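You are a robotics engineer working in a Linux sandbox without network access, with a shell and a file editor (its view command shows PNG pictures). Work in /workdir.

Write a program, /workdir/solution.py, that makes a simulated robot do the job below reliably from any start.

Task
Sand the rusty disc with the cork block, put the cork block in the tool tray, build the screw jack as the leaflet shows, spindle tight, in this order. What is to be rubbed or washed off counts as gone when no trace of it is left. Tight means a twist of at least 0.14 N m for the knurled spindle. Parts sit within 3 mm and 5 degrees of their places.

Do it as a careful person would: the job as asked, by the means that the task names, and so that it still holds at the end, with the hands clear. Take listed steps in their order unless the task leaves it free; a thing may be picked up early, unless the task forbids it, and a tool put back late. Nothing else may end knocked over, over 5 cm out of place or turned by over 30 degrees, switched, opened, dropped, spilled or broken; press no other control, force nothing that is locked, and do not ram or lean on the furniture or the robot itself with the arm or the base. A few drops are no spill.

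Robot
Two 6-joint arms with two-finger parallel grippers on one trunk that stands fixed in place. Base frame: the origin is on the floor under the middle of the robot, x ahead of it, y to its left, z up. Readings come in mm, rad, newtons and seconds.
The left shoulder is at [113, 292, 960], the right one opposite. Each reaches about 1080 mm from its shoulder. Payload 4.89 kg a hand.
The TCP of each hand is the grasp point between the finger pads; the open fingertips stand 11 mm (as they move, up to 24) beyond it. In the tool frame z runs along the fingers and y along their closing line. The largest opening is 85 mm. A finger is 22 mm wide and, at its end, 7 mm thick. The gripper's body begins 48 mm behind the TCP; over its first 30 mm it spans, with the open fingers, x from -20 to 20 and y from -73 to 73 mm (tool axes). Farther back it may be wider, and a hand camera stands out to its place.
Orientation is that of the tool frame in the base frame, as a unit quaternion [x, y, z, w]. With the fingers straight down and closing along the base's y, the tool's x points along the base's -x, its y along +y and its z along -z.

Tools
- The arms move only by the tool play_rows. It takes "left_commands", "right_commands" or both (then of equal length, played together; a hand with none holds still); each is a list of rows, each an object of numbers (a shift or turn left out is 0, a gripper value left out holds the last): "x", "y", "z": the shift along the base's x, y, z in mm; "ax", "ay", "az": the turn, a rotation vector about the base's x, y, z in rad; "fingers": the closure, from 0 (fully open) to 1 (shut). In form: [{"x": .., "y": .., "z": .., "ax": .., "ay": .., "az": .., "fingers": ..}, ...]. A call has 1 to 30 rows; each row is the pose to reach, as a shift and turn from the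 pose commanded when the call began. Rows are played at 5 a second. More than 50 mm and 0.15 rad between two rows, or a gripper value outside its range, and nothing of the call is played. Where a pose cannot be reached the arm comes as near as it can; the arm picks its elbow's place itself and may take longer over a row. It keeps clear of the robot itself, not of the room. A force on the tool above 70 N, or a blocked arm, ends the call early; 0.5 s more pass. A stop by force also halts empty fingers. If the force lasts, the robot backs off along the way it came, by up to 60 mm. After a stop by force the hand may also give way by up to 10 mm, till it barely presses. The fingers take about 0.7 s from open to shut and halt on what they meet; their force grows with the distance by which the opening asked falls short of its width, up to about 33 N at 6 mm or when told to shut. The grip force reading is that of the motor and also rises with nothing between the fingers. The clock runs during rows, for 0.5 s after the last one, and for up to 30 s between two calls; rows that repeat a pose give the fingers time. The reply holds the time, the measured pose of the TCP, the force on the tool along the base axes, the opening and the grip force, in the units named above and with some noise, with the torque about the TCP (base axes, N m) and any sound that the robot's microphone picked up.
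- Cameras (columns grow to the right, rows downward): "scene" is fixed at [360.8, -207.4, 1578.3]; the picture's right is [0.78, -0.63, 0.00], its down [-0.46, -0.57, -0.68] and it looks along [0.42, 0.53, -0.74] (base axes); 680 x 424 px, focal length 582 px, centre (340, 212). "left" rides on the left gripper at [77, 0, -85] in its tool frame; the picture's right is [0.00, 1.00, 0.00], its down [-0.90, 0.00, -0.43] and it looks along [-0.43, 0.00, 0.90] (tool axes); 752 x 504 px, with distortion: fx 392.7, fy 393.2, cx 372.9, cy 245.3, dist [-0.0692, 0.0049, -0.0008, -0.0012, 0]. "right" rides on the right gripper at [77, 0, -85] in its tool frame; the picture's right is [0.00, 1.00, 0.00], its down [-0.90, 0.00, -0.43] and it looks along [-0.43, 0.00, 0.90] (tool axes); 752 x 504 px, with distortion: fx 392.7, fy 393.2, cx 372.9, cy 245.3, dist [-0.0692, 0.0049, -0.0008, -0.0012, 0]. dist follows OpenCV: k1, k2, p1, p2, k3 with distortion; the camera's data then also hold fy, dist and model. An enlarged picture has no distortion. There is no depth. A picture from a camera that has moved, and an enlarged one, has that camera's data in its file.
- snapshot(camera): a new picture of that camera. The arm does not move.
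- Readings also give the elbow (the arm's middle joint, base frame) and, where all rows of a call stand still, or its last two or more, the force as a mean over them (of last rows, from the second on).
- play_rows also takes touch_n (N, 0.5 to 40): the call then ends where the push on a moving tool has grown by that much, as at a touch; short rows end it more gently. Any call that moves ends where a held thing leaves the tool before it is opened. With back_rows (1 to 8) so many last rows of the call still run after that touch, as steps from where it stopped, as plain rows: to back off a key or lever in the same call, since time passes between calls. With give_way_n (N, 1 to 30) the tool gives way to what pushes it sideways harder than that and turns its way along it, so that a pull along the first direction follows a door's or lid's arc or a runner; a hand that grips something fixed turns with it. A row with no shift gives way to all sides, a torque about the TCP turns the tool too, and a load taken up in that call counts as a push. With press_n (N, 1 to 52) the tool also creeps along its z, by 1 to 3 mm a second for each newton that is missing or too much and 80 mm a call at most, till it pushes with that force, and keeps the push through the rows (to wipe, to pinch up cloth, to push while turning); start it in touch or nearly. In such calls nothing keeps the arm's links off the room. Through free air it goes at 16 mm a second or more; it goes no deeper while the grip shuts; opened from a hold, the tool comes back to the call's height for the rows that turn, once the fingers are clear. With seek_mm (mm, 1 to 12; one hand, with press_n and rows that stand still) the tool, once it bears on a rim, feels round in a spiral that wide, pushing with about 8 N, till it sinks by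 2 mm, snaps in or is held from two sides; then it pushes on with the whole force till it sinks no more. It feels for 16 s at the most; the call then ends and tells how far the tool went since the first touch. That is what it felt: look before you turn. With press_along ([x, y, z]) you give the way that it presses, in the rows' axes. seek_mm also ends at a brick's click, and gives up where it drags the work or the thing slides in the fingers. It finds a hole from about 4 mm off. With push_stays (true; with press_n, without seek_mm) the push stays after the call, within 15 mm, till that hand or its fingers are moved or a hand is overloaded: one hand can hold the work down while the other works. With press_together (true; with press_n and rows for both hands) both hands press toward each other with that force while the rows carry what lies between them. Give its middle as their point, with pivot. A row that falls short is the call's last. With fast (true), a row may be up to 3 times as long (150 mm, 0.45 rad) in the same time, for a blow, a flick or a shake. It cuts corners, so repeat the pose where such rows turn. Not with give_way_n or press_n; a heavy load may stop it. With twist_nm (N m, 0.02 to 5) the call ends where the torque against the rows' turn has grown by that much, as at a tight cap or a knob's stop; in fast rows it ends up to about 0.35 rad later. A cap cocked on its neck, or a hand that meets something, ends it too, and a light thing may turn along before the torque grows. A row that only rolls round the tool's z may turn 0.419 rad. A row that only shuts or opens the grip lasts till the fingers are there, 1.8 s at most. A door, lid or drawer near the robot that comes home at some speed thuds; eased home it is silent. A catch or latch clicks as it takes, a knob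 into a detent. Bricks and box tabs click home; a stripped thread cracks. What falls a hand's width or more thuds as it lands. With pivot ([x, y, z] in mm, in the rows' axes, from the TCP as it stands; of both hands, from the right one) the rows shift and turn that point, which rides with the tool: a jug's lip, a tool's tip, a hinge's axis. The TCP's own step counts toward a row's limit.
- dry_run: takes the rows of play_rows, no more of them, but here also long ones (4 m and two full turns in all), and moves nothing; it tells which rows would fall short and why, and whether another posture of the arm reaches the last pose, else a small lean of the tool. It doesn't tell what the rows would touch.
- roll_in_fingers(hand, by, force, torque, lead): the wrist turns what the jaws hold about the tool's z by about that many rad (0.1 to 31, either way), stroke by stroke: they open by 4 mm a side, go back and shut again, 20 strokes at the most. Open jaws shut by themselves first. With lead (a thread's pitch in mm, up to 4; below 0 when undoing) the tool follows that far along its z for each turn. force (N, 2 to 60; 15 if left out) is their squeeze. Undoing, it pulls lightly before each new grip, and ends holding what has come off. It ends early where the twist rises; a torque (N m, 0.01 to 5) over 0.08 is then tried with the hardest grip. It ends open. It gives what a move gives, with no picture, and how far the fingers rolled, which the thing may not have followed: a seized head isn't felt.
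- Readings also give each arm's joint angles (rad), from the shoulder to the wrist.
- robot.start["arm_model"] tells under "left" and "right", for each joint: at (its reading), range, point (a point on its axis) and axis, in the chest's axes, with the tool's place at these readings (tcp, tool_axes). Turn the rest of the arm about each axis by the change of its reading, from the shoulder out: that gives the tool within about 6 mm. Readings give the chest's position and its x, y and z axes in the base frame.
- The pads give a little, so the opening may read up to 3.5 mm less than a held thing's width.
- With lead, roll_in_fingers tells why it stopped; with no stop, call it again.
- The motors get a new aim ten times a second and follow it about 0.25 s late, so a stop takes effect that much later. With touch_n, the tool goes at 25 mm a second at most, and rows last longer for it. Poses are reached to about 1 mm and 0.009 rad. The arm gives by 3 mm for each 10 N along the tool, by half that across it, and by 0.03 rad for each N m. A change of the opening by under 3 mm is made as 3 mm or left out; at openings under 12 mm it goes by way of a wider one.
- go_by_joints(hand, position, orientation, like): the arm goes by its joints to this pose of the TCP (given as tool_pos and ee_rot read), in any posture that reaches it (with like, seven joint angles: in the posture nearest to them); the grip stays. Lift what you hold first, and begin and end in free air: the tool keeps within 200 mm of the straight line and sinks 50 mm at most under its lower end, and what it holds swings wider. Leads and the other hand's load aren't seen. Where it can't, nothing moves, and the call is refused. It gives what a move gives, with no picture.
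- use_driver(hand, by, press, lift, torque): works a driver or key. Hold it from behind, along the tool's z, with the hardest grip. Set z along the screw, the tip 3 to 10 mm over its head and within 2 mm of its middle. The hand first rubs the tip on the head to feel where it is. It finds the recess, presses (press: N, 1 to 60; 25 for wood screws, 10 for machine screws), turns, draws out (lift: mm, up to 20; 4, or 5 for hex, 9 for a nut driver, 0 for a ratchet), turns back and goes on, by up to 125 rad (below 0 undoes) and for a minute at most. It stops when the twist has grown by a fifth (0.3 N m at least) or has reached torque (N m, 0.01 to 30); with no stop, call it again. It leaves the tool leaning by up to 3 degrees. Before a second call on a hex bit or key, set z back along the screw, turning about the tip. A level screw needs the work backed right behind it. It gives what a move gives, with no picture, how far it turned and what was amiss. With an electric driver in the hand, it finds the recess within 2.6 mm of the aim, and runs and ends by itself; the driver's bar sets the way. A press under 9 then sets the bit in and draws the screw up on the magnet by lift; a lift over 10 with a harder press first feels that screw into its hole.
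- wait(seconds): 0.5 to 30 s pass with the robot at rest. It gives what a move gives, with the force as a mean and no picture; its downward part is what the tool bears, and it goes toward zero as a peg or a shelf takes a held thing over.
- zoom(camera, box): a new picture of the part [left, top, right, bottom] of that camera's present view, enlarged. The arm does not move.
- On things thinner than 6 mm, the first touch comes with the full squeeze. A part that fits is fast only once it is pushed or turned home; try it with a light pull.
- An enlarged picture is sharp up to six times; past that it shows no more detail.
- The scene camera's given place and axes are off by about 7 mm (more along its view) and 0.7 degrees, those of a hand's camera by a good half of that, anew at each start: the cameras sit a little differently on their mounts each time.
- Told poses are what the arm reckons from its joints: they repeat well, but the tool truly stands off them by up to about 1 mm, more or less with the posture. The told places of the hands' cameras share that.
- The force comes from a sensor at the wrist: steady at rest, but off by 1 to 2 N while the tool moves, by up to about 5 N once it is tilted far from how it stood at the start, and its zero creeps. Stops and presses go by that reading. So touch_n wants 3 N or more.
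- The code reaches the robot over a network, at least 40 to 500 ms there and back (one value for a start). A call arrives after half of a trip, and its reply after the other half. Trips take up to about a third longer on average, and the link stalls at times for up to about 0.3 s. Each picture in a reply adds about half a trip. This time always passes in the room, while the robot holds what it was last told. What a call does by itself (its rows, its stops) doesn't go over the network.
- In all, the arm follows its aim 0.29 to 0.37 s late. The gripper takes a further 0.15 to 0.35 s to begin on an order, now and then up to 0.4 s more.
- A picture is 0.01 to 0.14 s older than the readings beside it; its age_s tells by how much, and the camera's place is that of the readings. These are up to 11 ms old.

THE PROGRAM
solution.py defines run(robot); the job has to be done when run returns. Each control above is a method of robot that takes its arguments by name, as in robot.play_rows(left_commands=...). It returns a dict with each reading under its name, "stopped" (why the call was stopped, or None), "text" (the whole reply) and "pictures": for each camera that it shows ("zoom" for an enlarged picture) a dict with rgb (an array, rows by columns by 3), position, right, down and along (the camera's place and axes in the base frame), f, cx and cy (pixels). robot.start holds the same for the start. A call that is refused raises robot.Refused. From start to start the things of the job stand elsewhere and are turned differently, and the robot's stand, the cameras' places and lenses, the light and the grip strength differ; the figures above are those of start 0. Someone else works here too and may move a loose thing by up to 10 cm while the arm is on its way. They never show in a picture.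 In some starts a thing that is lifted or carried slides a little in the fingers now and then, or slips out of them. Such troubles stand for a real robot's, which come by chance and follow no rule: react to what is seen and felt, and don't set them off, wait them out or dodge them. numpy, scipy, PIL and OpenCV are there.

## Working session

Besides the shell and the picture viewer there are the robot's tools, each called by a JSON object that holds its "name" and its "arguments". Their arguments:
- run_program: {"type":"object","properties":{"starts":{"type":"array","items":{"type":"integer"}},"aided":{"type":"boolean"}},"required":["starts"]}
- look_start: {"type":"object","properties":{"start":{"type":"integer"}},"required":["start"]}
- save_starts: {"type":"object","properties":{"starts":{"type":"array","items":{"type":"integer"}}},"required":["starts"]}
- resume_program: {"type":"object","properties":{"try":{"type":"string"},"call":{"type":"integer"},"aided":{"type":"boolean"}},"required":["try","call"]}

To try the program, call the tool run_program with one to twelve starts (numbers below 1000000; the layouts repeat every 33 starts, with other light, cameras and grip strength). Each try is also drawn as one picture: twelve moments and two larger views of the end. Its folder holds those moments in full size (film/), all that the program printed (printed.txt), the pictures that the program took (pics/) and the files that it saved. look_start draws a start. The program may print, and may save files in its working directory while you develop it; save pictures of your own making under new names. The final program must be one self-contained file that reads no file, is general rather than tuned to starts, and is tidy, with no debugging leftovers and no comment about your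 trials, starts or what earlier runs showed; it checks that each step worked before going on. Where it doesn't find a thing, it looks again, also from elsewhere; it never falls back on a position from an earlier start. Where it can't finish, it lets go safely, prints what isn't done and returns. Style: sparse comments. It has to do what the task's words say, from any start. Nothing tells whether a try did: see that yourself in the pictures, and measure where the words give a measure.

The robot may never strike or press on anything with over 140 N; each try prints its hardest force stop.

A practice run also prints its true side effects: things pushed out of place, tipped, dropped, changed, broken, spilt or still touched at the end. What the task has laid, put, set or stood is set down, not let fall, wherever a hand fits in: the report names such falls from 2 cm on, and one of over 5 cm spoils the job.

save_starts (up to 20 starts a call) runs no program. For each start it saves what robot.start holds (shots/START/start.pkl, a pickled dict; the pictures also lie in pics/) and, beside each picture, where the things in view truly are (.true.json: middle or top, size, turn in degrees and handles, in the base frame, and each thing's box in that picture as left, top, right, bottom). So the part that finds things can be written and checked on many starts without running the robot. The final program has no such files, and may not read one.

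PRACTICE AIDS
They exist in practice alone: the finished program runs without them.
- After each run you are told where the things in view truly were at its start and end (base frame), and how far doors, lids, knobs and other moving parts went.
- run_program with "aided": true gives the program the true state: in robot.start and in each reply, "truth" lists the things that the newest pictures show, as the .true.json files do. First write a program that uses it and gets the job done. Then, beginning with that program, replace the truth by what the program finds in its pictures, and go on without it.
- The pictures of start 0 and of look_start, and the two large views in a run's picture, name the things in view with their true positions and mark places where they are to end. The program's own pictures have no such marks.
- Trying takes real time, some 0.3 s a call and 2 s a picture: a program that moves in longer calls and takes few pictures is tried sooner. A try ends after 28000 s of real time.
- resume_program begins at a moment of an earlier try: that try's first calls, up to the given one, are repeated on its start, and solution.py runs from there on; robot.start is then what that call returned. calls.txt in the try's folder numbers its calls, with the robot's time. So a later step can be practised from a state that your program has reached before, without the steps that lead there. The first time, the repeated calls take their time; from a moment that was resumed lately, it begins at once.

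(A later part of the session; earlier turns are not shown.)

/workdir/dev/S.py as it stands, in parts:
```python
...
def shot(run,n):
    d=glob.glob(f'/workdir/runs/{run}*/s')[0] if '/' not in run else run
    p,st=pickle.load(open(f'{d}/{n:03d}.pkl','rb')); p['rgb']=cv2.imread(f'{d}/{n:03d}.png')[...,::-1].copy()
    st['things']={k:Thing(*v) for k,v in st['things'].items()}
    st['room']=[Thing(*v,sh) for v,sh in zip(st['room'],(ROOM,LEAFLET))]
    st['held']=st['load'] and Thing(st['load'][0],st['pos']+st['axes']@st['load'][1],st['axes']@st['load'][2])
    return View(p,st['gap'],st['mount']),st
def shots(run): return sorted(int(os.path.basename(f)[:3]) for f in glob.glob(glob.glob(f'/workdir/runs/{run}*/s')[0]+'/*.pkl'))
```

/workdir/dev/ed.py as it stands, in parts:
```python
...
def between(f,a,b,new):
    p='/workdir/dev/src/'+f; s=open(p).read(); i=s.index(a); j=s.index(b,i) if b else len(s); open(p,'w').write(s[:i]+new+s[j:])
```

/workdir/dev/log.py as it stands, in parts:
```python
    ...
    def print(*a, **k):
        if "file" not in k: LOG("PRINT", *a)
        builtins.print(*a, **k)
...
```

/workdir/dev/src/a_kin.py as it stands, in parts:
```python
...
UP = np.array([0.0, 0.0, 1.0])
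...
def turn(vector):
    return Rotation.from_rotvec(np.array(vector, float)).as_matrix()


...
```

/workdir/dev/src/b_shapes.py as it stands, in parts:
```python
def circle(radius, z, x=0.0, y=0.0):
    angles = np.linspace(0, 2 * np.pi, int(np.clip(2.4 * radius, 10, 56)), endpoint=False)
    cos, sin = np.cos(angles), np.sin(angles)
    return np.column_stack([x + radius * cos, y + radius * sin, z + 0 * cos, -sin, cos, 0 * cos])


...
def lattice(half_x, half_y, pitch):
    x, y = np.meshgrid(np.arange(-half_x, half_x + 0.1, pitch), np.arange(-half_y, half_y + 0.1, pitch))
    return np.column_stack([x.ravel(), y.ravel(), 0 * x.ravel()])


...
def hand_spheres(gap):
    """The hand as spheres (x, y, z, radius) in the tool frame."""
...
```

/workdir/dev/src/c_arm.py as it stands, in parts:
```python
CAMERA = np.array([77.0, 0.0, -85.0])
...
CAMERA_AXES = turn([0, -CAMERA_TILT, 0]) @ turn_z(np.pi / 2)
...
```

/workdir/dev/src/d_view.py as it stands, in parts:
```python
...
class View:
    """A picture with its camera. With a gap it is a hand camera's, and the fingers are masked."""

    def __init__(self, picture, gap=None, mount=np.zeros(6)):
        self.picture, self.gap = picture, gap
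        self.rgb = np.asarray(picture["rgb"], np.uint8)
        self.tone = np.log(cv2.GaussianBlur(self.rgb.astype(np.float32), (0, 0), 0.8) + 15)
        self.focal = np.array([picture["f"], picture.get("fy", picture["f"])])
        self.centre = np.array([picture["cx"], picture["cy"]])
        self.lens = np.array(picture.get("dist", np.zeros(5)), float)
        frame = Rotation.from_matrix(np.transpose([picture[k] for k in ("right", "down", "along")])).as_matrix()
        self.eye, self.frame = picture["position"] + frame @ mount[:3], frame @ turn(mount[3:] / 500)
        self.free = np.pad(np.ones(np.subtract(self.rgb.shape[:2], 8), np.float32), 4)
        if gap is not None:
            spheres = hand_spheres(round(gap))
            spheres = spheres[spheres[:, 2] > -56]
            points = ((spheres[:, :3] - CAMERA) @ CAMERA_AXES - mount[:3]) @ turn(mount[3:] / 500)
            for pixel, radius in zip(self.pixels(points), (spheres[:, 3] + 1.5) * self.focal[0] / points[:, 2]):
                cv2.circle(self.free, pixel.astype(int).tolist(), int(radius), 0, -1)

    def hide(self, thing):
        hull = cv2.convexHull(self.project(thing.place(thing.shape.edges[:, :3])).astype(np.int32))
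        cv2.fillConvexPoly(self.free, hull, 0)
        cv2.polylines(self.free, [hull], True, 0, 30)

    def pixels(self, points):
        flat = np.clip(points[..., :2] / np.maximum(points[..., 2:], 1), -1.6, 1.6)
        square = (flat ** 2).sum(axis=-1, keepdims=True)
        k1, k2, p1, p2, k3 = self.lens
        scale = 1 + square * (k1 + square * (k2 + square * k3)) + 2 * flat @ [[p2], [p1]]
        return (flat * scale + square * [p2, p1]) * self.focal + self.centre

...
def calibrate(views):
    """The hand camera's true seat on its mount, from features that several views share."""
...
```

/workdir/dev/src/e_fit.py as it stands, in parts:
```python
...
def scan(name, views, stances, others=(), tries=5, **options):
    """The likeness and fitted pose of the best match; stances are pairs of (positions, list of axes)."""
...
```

View /workdir/dev/m.png

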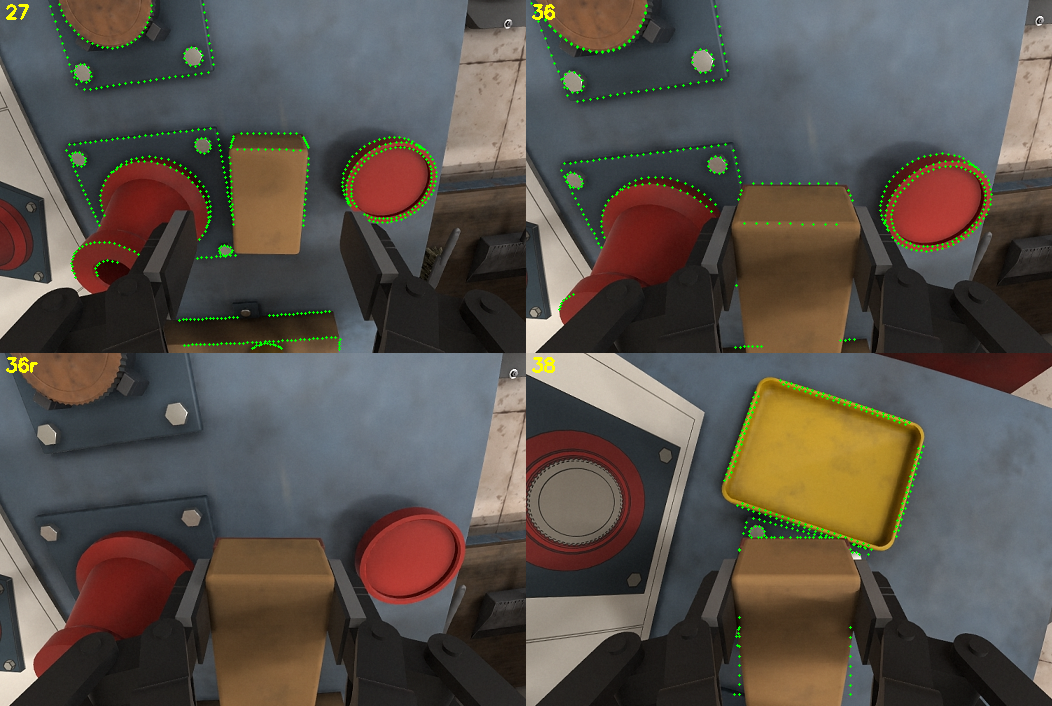

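```bash
cd /workdir && for r in runs/01[67]_start*; do echo == $r; awk '/pick disc/{p=1} p' $r/trace.txt | grep -E "pick disc|inhand disc|touch \[|seek|examine disc|update saddle|_commands': 4\}" | head -9 | cut -c1-330; done
```

```text
== runs/016_start0
[186] pick disc cost 0.00 gap 66 z [ 0.  0. -1.] at [853.79 124.16 762.73] [0. 0. 1.]
[193] play_rows {'left_commands': 4} cpu 34 457.0 [853.9, 123.9, 782.0] [-0.4, -0.8, -0.5] [0.14, -0.08, 0.01] 50.1 
[195] inhand disc 0.82 [-0.39 -0.05  0.68] [ 0.18  0.27 -0.  ]
[197] inhand disc 0.77 [-0.65 -0.06  0.47] [ 0.11 -0.66  0.  ]
[202] touch [ 0.05 -0.2   0.97] [-0.4 -0.1  1. ]
[203] play_rows {'left_commands': 4} cpu 34 471.0 [869.5, 259.8, 891.7] [-0.3, -0.3, -0.2] [0.03, -0.06, 0.01] 61.5 
== runs/016_start1
[181] pick disc cost 0.00 gap 66 z [ 0.  0. -1.] at [804.83 176.11 763.64] [0. 0. 1.]
[188] play_rows {'left_commands': 4} cpu 31 473.9 [805.4, 176.0, 783.3] [-0.2, -0.2, 2.9] [0.1, -0.01, 0.02] 50.0 
[190] inhand disc 0.77 [-0.33  0.17  0.41] [-0.04 -0.91 -0.  ]
[192] inhand disc 0.77 [-0.43  0.05  0.7 ] [-0.1  -0.65 -0.  ]
[197] touch [-0.04 -0.02  0.31] [ 0.  -0.7  0.2]
[198] play_rows {'left_commands': 4} cpu 32 488.8 [819.4, 310.5, 893.4] [-0.4, -0.4, 0.4] [0.08, -0.06, 0.02] 62.0 
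== runs/016_start13
== runs/016_start2
[162] pick disc cost 0.00 gap 66 z [ 0.  0. -1.] at [806.16 175.63 762.69] [0. 0. 1.]
[169] play_rows {'left_commands': 4} cpu 31 447.0 [805.8, 175.9, 782.2] [0.0, -0.6, -0.1] [0.08, -0.01, -0.02] 50.2 
[171] inhand disc 0.74 [-0.03  0.    0.32] [ 0.17 -0.15  0.  ]
[173] inhand disc 0.64 [-0.26 -0.05 -0.27] [ 0.13  0.33 -0.  ]
[178] touch [0.44 0.01 0.6 ] [0.2 0.1 0.7]
[179] play_rows {'left_commands': 4} cpu 31 461.4 [819.5, 310.5, 891.8] [0.2, -0.3, -0.3] [0.04, 0.01, -0.01] 61.6 
== runs/016_start3
[190] pick disc cost 0.00 gap 66 z [ 0.  0. -1.] at [805.48 176.01 763.34] [0. 0. 1.]
[197] play_rows {'left_commands': 4} cpu 33 479.1 [806.1, 175.5, 783.4] [-0.1, -0.1, 0.1] [0.0, 0.01, 0.01] 50.0 
[199] inhand disc 0.83 [-0.9   0.01  0.64] [-0.07 -1.02 -0.  ]
[201] inhand disc 0.78 [-0.49 -0.02  0.39] [-0.01 -0.45 -0.  ]
[206] touch [ 0.25 -0.5  -0.28] [-0.8  0.2  1. ]
[207] play_rows {'left_commands': 4} cpu 33 493.4 [820.8, 309.7, 892.4] [-0.4, 0.2, 0.2] [-0.02, -0.06, 0.0] 61.5 
== runs/016_start8
[191] pick disc cost 0.00 gap 66 z [ 0.  0. -1.] at [ 764.89 -374.93  763.17] [0. 0. 1.]
[198] play_rows {'right_commands': 4} cpu 34 470.9 [765.5, -374.7, 783.4] [-0.4, -0.2, -0.3] [0.04, -0.05, 0.0] 49.9 
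[200] inhand disc 0.80 [ 0.22 -0.11  0.56] [-0.06 -0.99 -0.  ]
[202] inhand disc 0.78 [-0.24 -0.06  0.2 ] [0.08 0.16 0.  ]
[207] touch [0.01 0.34 0.25] [-0.2 -0.5  0.3]
[208] play_rows {'right_commands': 4} cpu 34 484.5 [870.5, -287.6, 892.3] [-0.3, -0.4, 0.2] [0.06, -0.05, 0.02] 62.1 
== runs/017_start13
[189] pick disc cost 0.00 gap 66 z [ 0.  0. -1.] at [856.42 126.11 763.54] [-0. -0.  1.]
[196] play_rows {'left_commands': 4} cpu 51 518.0 [856.0, 126.2, 782.5] [-0.6, 0.6, 0.1] [-0.07, -0.06, -0.01] 50.0 
[198] inhand disc 0.75 [-0.28  0.03  0.7 ] [ 0.04  0.09 -0.  ]
[200] inhand disc 0.61 [-0.2   0.03 -0.05] [ 0.25 -0.5   0.  ]
[200] update saddle 0.77 [-0.14 -0.42  0.08]
[205] touch [-0.06  0.17  1.93] [-0.1  0.8  0.7]
[206] play_rows {'left_commands': 4} cpu 52 533.5 [869.9, 260.4, 892.3] [-0.3, 0.5, 0.4] [-0.1, -0.06, 0.0] 62.0 
[211] examine disc 0.94 [870.56 260.34 870.39] [ 0.31  0.3  -2.29] [0.01 0.01 1.  ]
[223] examine disc 0.94 [870.54 260.13 870.54] [-0.03 -0.2   0.1 ] [0.01 0.01 1.  ]
== runs/017_start16
[179] pick disc cost 0.00 gap 66 z [ 0. -0. -1.] at [803.05 174.51 762.8 ] [-0.  0.  1.]
[186] play_rows {'left_commands': 4} cpu 41 506.7 [803.1, 174.2, 782.0] [-0.2, 0.6, -0.1] [-0.03, -0.03, 0.02] 50.2 
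[188] inhand disc 0.71 [ 0.11 -0.12 -0.11] [ 0.08  0.58 -0.  ]
[190] inhand disc 0.81 [-0.14 -0.12  0.31] [ 0.06 -0.57  0.  ]
[195] touch [ 0.12 -0.3  -0.63] [0.  0.1 0.2]
[196] play_rows {'left_commands': 4} cpu 42 524.2 [684.7, 254.3, 762.2] [-0.1, 0.1, 0.2] [0.0, 0.0, 0.04] 61.9 
[201] examine disc 0.95 [684.85 254.46 742.3 ] [ 0.09  0.36 -0.49] [-0. -0.  1.]
[203] pick disc cost 0.00 gap 66 z [ 0. -0. -1.] at [684.86 254.21 742.35] [-0.  0.  1.]
[210] play_rows {'left_commands': 4} cpu 42 549.2 [684.5, 254.3, 761.4] [-1.0, 0.6, -0.5] [-0.08, -0.13, 0.05] 50.2 
== runs/017_start21
[216] pick disc cost 0.00 gap 66 z [-0. -0. -1.] at [854.42 125.22 762.08] [0. 0. 1.]
[223] play_rows {'left_commands': 4} cpu 50 571.4 [853.9, 125.6, 781.2] [-1.1, 0.2, 3.6] [-0.01, 0.0, -0.02] 50.2 
[225] inhand disc 0.76 [-0.49 -0.01  1.02] [-0.02 -1.02 -0.  ]
[227] inhand disc 0.76 [ 0.17  0.14 -0.06] [-0.11 -0.15 -0.  ]
[227] update saddle 0.80 [-0.03 -0.2  -0.04]
[232] touch [ 0.39 -0.12  2.03] [-0.6 -0.5  1.1]
[233] play_rows {'left_commands': 4} cpu 50 588.1 [870.1, 260.3, 891.7] [0.0, -0.2, 0.4] [0.05, 0.01, 0.01] 61.9 
[238] examine disc 0.96 [869.61 259.43 869.1 ] [-0.48 -0.31 -2.42] [ 0.02 -0.03  1.  ]
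[250] examine disc 0.96 [869.78 259.46 868.96] [ 0.21  0.08 -0.36] [ 0.02 -0.03  1.  ]
== runs/017_start22
== runs/017_start24
[161] pick disc cost 0.00 gap 66 z [-0. -0. -1.] at [853.61 125.6  762.78] [0. 0. 1.]
[168] play_rows {'left_commands': 4} cpu 40 437.2 [853.8, 125.4, 782.1] [0.3, -0.6, 0.8] [0.08, 0.04, 0.02] 49.9 
[170] inhand disc 0.73 [-0.44 -0.02  0.51] [ 0.01 -0.44  0.  ]
[172] inhand disc 0.79 [-0.11 -0.07  1.03] [0.05 0.13 0.  ]
[172] update saddle 0.80 [0.3  0.05 0.02]
[177] touch [0.09 0.39 1.17] [-0.2 -0.5  1.4]
[178] play_rows {'left_commands': 4} cpu 41 451.9 [870.1, 261.1, 892.0] [-0.1, -0.3, 0.6] [0.04, 0.01, 0.01] 61.6 
[183] examine disc 0.96 [870.32 261.07 870.01] [ 0.07  0.16 -1.13] [ 0.01 -0.03  1.  ]
[195] examine disc 0.96 [870.42 260.93 869.97] [ 0.14 -0.15 -0.19] [ 0.01 -0.03  1.  ]
== runs/017_start25
[162] pick disc cost 0.00 gap 66 z [-0.  0. -1.] at [854.15 125.63 762.92] [ 0. -0.  1.]
[169] play_rows {'left_commands': 4} cpu 41 522.3 [853.9, 125.2, 782.8] [-0.4, 0.2, 3.4] [-0.11, 0.06, 0.0] 49.9 
[176] examine disc 0.33 [896.64 442.61 743.87] [ 19.59 -19.45   1.25] [0.05 0.08 1.  ]
[186] examine disc 0.41 [881.27 436.6  764.09] [ 0.66  1.46 -3.53] [-0.02 -0.12  0.99]
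[194] examine disc 0.95 [854.5  124.88 762.19] [ 1.36 -0.39 -1.91] [ 0.01 -0.01  1.  ]
[196] pick disc cost 0.00 gap 66 z [ 0. -0. -1.] at [854.47 124.96 762.34] [-0.  0.  1.]
[203] play_rows {'left_commands': 4} cpu 45 600.1 [854.5, 125.2, 782.8] [0.0, 0.2, 0.6] [-0.03, -0.05, -0.01] 49.9 
[205] inhand disc 0.79 [-0.51 -0.02 -1.41] [ 0.22 -0.82  0.  ]
[207] inhand disc 0.79 [ 0.39 -0.01  0.57] [0.08 0.52 0.  ]
== runs/017_start26
[162] pick disc cost 0.00 gap 66 z [ 0.  0. -1.] at [805.93 125.86 763.44] [-0. -0.  1.]
[169] play_rows {'left_commands': 4} cpu 40 472.7 [806.0, 126.5, 782.6] [0.2, 0.0, -0.1] [0.0, 0.04, 0.0] 49.9 
[171] inhand disc 0.70 [-0.09  0.16 -0.27] [-0.09  0.04 -0.  ]
[173] inhand disc 0.77 [-0.74  0.08  0.91] [-0.07 -0.6  -0.  ]
[178] touch [ 0.42  0.32 -1.05] [ 0.5  0.1 -0.3]
[179] play_rows {'left_commands': 4} cpu 41 488.8 [685.9, 157.0, 762.6] [0.0, 0.3, 0.0] [-0.04, 0.02, -0.01] 61.6 
[184] examine disc 0.90 [686.2  156.43 742.85] [0.08 0.65 0.17] [0. 0. 1.]
[186] pick disc cost 0.00 gap 66 z [-0. -0. -1.] at [686.32 156.44 742.91] [0. 0. 1.]
[193] play_rows {'left_commands': 4} cpu 41 511.4 [686.5, 156.9, 762.6] [0.1, 0.5, 0.2] [-0.06, 0.04, -0.02] 49.9 
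== runs/017_start28
[163] pick disc cost 0.00 gap 66 z [-0.  0. -1.] at [805.86 175.92 763.08] [ 0. -0.  1.]
[170] play_rows {'left_commands': 4} cpu 39 490.2 [805.8, 175.9, 782.8] [-0.6, -0.1, 0.1] [0.03, -0.06, -0.01] 49.9 
[172] inhand disc 0.72 [-0.17 -0.12  0.34] [-0.01 -0.71 -0.  ]
[174] inhand disc 0.75 [-0.35 -0.06  0.79] [-0.06 -0.51 -0.  ]
[174] update saddle 0.78 [-0.12  0.9   0.11]
[179] touch [0.63 0.28 3.38] [-0.6 -0.9  0.5]
[180] play_rows {'left_commands': 4, 'press_n': 9, 'seek_mm': 3, 'press_along': [0, 0, -1]} cpu 39 511.4 [821.6, 309.5, 893.2] [-1.3, 0.1, 0.3] [0.0, -0.09, 0.0] 49.9 ['stopped in row 4 (left hand): it sank and bears again, or is held from two sides; the commanded pose is now the measured one']
[180] seek [ 1.93 -1.32  3.78] [-1.3  0.1  0.3]
[183] inhand disc 0.71 [ 0.08  0.07 -0.42] [-0.16 -0.24 -0.  ]
== runs/017_start29
[164] pick disc cost 0.00 gap 66 z [-0. -0. -1.] at [803.69 176.   763.19] [0. 0. 1.]
[171] play_rows {'left_commands': 4} cpu 46 444.2 [803.8, 175.8, 782.6] [-0.9, 0.6, 0.8] [-0.09, -0.09, 0.0] 50.1 
[173] inhand disc 0.81 [-0.63 -0.08  0.66] [ 0.2  -0.83  0.  ]
[175] inhand disc 0.72 [-0.42  0.02 -0.  ] [ 0.11 -0.17  0.  ]
[175] update saddle 0.78 [ 0.12 -0.14  0.02]
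[180] touch [-0.26 -0.32  2.13] [-0.8  1.   1.6]
[181] play_rows {'left_commands': 4} cpu 47 457.3 [819.3, 311.1, 892.7] [-0.9, 0.6, 0.8] [-0.08, -0.13, -0.01] 62.1 
[186] examine disc 0.97 [819.86 310.29 869.85] [-0.18  0.37 -2.58] [0.04 0.03 1.  ]
[198] examine disc 0.97 [819.71 310.26 870.16] [-0.12  0.1   0.11] [0.03 0.03 1.  ]
== runs/017_start30
```

```bash
cd /workdir && for s in 16 21; do echo == $s; sed -n '/done put the block/,/done screw/p' runs/017_start$s/log.txt | cut -c1-190 | grep -v "update \(tray\|block\|ring\|disc\|saddle\)"; done; grep -h "inhand" runs/017_start*/log.txt runs/016_start*/log.txt | awk '{print $3}' | sort | uniq -c
```

```text
== 16
[74] done put the block in the tray
[76] update spindle 0.73 [-0.03 -0.16 -0.02]
[76] pick spindle cost 0.04 gap 56 z [ 0.55  0.47 -0.69] at [644.62 473.87 759.03] [-0.76 -0.65 -0.02]
[84] PRINT Trying again: the spindle slipped out of the fingers
[88] find spindle 0.67 [643.01 533.96 757.18] [-0.89  0.01  0.45]
[92] examine spindle 0.67 [642.39 533.87 761.69] [-0.62 -0.1   4.51] [-0.91  0.01  0.42]
[94] update spindle 0.64 [-0.27  0.55 -0.08]
[94] pick spindle cost 0.66 gap 56 z [-0.01  0.   -1.  ] at [642.12 534.42 761.61] [-0.9   0.06  0.44]
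[103] inhand spindle 0.63 [-0.92 -0.2   1.68] [-0.2   0.17  0.42]
[105] inhand spindle 0.58 [-0.17 -0.04  1.03] [ 0.06  0.45 -0.13]
[105] lower spindle shift [-0.92 -0.5   0.18] z [ 0.79  0.45 -0.42]
[110] touch [0.57 0.85 6.77] [-3.   0.1 -0.1]
[111] seek [2.57 1.45 0.77] [-5.   0.1  1.2]
[117] examine spindle 0.75 [819.8  309.32 839.04] [-2.52 -1.47 -1.42] [0. 0. 1.]
[123] roll None 16.75 [ -0.45   0.23 -10.32]
[124] roll the twist at the wrist rose to the torque asked for 8.60 [  0.75   0.23 -15.22]
[129] examine spindle 0.84 [819.83 309.39 823.36] [ 0.08  0.12 -0.31] [ 0. -0.  1.]
[129] seated? spindle [ 0.07  0.12 -0.58] 0.00
[129] done screw the spindle in tight
== 21
[77] done put the block in the tray
[79] update spindle 0.62 [ 0.02 -0.37  0.01]
[79] pick spindle cost 0 gap 56 z [ 0.03 -0.01 -1.  ] at [815.8 513.  757.6] [-0.98  0.18 -0.03]
[88] inhand spindle 0.69 [-1.34 -0.13  0.84] [-0.    0.14 -0.2 ]
[90] inhand spindle 0.67 [-0.27  0.04  0.34] [0.   0.03 0.11]
[90] lower spindle shift [-0.04  0.27  0.34] z [-0. -0. -1.]
[95] touch [-0.09  0.26 -0.94] [-0.1 -0.3 -1.9]
[101] examine spindle 0.56 [810.82 556.25 757.65] [ 1.51  1.62 -0.29] [-1.    0.    0.03]
[103] update spindle 0.65 [-0.01 -1.43  0.02]
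[103] pick spindle cost 0.04 gap 56 z [ 0.   -0.7  -0.72] at [810.81 554.82 757.67] [-0.    1.    0.02]
[112] inhand spindle 0.63 [ 0.13 -0.17 -0.8 ] [-0.35  2.25  0.37]
[113] PRINT Trying again: the spindle slipped out of the fingers
[115] find spindle 0.50 [801.53 524.18 755.97] [-1.   -0.   -0.01]
[119] examine spindle 0.55 [801.93 523.73 758.14] [ 0.41 -0.45  2.17] [-1.    0.   -0.01]
[122] update spindle 0.66 [ 0.02 -1.44 -0.03]
[122] pick spindle cost 0.04 gap 56 z [-0.01 -0.7  -0.71] at [801.99 522.26 758.2 ] [0.01 1.   0.01]
[131] inhand spindle 0.64 [-1.    0.03  0.09] [-0.21  2.48  0.23]
[133] inhand spindle 0.74 [ 0.67  0.25 -0.58] [ 0.06 -1.33 -0.06]
[133] update body 0.85 [0.05 0.51 0.04]
[133] lower spindle shift [0.94 1.08 0.33] z [ 0.52  0.52 -0.68]
[138] touch [0.51 0.98 9.75] [ 1.6  1.1 -1. ]
[139] seek [2.11 1.78 4.15] [0.2 0.2 1.2]
[139] PRINT Trying again: the spindle did not go into its place
[142] inhand spindle 0.79 [4.51 0.06 0.31] [-0.05  0.31  0.05]
[142] update body 0.84 [ 0.07  0.05 -0.05]
[142] lower spindle shift [2.12 2.04 3.37] z [ 0.51  0.5  -0.7 ]
[147] touch [-0.01 -0.06  0.98] [-0.1 -0.7  1. ]
[153] examine spindle 0.75 [869.71 259.72 838.9 ] [ 0.22 -0.27 -0.58] [-0.  0.  1.]
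[159] roll None 17.28 [ 0.2  -0.25 -9.21]
[160] roll the twist at the wrist rose to the torque asked for 7.59 [  0.4    0.05 -12.61]
[165] examine spindle 0.80 [869.81 259.46 822.59] [ 0.22 -0.59 -3.68] [ 0. -0.  1.]
[165] seated? spindle [ 0.17 -0.57 -0.31] 0.00
[165] done screw the spindle in tight
     71 block
     46 disc
     26 ring
     26 saddle
     40 spindle
```

```bash
cd /workdir && cat > dev/t18.py <<'E'
from S import *
import resource
d='/workdir/runs/017_start22/s'
ns=shots('017_start22'); print(ns)
st=shot(d,25)[1]
vs=[shot(d,n)[0] for n in ns]
views=vs[4:7]+vs[7:]+vs[:4]
t=time.time(); m=calibrate([View(v.picture,v.gap) for v in views]); print(m,time.time()-t)
views=[View(v.picture,v.gap,m) for v in views]
for name in ('body','holder'):
    thing=st['things'][name]; print(thing.position)
    stances = [(thing.position + lattice(12, 12, 3) + UP * z, [thing.axes]) for z in range(-15, 16, 3)]
    score, thing = scan(thing.name, views[:8], stances, [x for x in st['things'].values() if x.name!=name], spread=(3, 3, 3, 1e-4, 1e-4, 0.1))
    print(score,thing.position, resource.getrusage(0).ru_maxrss/1e3)
E
python3 dev/t18.py; free -m; ls -la runs/017_start22/
```

```text
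[3, 5, 7, 9, 11, 13, 15, 17, 19, 21, 23, 25]
[ 0.47  1.31  0.36  0.16 -3.52  1.08] 1.6260743141174316
[818.91 410.12 738.97]
0.8192515726145072 [819.58 410.33 739.19] 465.336
[804.05 275.94 738.59]
0.8007411234335609 [804.76 276.03 738.9 ] 465.336
               total        used        free      shared  buff/cache   available
Mem:            3984         353        3442          13         413        3631
Swap:              0           0           0
total 1524
drwxr-xr-x  5 agent agent    4096 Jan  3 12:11 .
drwxr-xr-x 56 agent agent    4096 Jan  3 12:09 ..
-rw-r--r--  1 agent agent     474 Jan  1  1970 calls.txt
drwxr-xr-x  2 agent agent    4096 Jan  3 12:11 film
-rw-r--r--  1 agent agent 1451684 Jan  1  1970 film.png
-rw-r--r--  1 agent agent      76 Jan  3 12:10 log.txt
drwxr-xr-x  2 agent agent    4096 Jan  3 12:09 pics
-rw-r--r--  1 agent agent       0 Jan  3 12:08 printed.txt
drwxr-xr-x  2 agent agent    4096 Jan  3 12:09 s
-rw-r--r--  1 agent agent   72132 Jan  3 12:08 solution.py
-rw-r--r--  1 agent agent    2030 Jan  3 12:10 trace.txt
```

```bash
cd /workdir/dev && cat ed.py && python3 - <<'E'
from ed import *
between('src/d_view.py','    def __init__(self, picture, gap=None, mount','    def hide(', '''    def __init__(self, picture, gap=None, mount=np.zeros(6)):
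        self.gap, self.rgb = gap, np.asarray(picture["rgb"], np.uint8)
        self.tone = np.log(cv2.GaussianBlur(self.rgb.astype(np.float32), (0, 0), 0.8) + 15)
        self.focal = np.array([picture["f"], picture.get("fy", picture["f"])])
        self.centre = np.array([picture["cx"], picture["cy"]])
        self.lens = np.array(picture.get("dist", np.zeros(5)), float)
        self.told_eye = np.array(picture["position"])
        self.told_frame = Rotation.from_matrix(np.transpose([picture[k] for k in ("right", "down", "along")])).as_matrix()
        self.set_mount(mount)

    def set_mount(self, mount):
        self.eye, self.frame = self.told_eye + self.told_frame @ mount[:3], self.told_frame @ turn(mount[3:] / 500)
        self.free = np.pad(np.ones(np.subtract(self.rgb.shape[:2], 8), np.float32), 4)
        if self.gap is not None:
            spheres = hand_spheres(round(self.gap))
            spheres = spheres[spheres[:, 2] > -56]
            points = ((spheres[:, :3] - CAMERA) @ CAMERA_AXES - mount[:3]) @ turn(mount[3:] / 500)
            for pixel, radius in zip(self.pixels(points), (spheres[:, 3] + 1.5) * self.focal[0] / points[:, 2]):
                cv2.circle(self.free, pixel.astype(int).tolist(), int(radius), 0, -1)

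''')
E
sed -n 25,55p src/d_view.py
```

```text
def sub(f,a,b,n=1):
    p='/workdir/dev/src/'+f; s=open(p).read(); assert s.count(a)>=1,(f,a); assert n==0 or s.count(a)==1,('many',f,a); open(p,'w').write(s.replace(a,b))
def between(f,a,b,new):
    p='/workdir/dev/src/'+f; s=open(p).read(); i=s.index(a); j=s.index(b,i) if b else len(s); open(p,'w').write(s[:i]+new+s[j:])
        self.tone = np.log(cv2.GaussianBlur(self.rgb.astype(np.float32), (0, 0), 0.8) + 15)
        self.focal = np.array([picture["f"], picture.get("fy", picture["f"])])
        self.centre = np.array([picture["cx"], picture["cy"]])
        self.lens = np.array(picture.get("dist", np.zeros(5)), float)
        frame = Rotation.from_matrix(np.transpose([picture[k] for k in ("right", "down", "along")])).as_matrix()
        self.eye, self.frame = picture["position"] + frame @ mount[:3], frame @ turn(mount[3:] / 500)
        self.free = np.pad(np.ones(np.subtract(self.rgb.shape[:2], 8), np.float32), 4)
        if gap is not None:
            spheres = hand_spheres(round(gap))
            spheres = spheres[spheres[:, 2] > -56]
            points = ((spheres[:, :3] - CAMERA) @ CAMERA_AXES - mount[:3]) @ turn(mount[3:] / 500)
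            for pixel, radius in zip(self.pixels(points), (spheres[:, 3] + 1.5) * self.focal[0] / points[:, 2]):
                cv2.circle(self.free, pixel.astype(int).tolist(), int(radius), 0, -1)

    def hide(self, thing):
        hull = cv2.convexHull(self.project(thing.place(thing.shape.edges[:, :3])).astype(np.int32))
        cv2.fillConvexPoly(self.free, hull, 0)
        cv2.polylines(self.free, [hull], True, 0, 30)

    def pixels(self, points):
        flat = np.clip(points[..., :2] / np.maximum(points[..., 2:], 1), -1.6, 1.6)
        square = (flat ** 2).sum(axis=-1, keepdims=True)
        k1, k2, p1, p2, k3 = self.lens
        scale = 1 + square * (k1 + square * (k2 + square * k3)) + 2 * flat @ [[p2], [p1]]
        return (flat * scale + square * [p2, p1]) * self.focal + self.centre

    def project(self, points):
        return self.pixels((points - self.eye) @ self.frame)

    def bearings(self, pixels):
        flat = cv2.undistortPoints(((pixels - self.centre) / self.focal)[:, None], np.eye(3), self.lens)[:, 0]Traceback (most recent call last):
  File "<stdin>", line 2, in <module>
  File "/workdir/dev/ed.py", line 4, in between
    p='/workdir/dev/src/'+f; s=open(p).read(); i=s.index(a); j=s.index(b,i) if b else len(s); open(p,'w').write(s[:i]+new+s[j:])
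                               ~~~~^^^
FileNotFoundError: [Errno 2] No such file or directory: '/workdir/dev/src/src/d_view.py'
```

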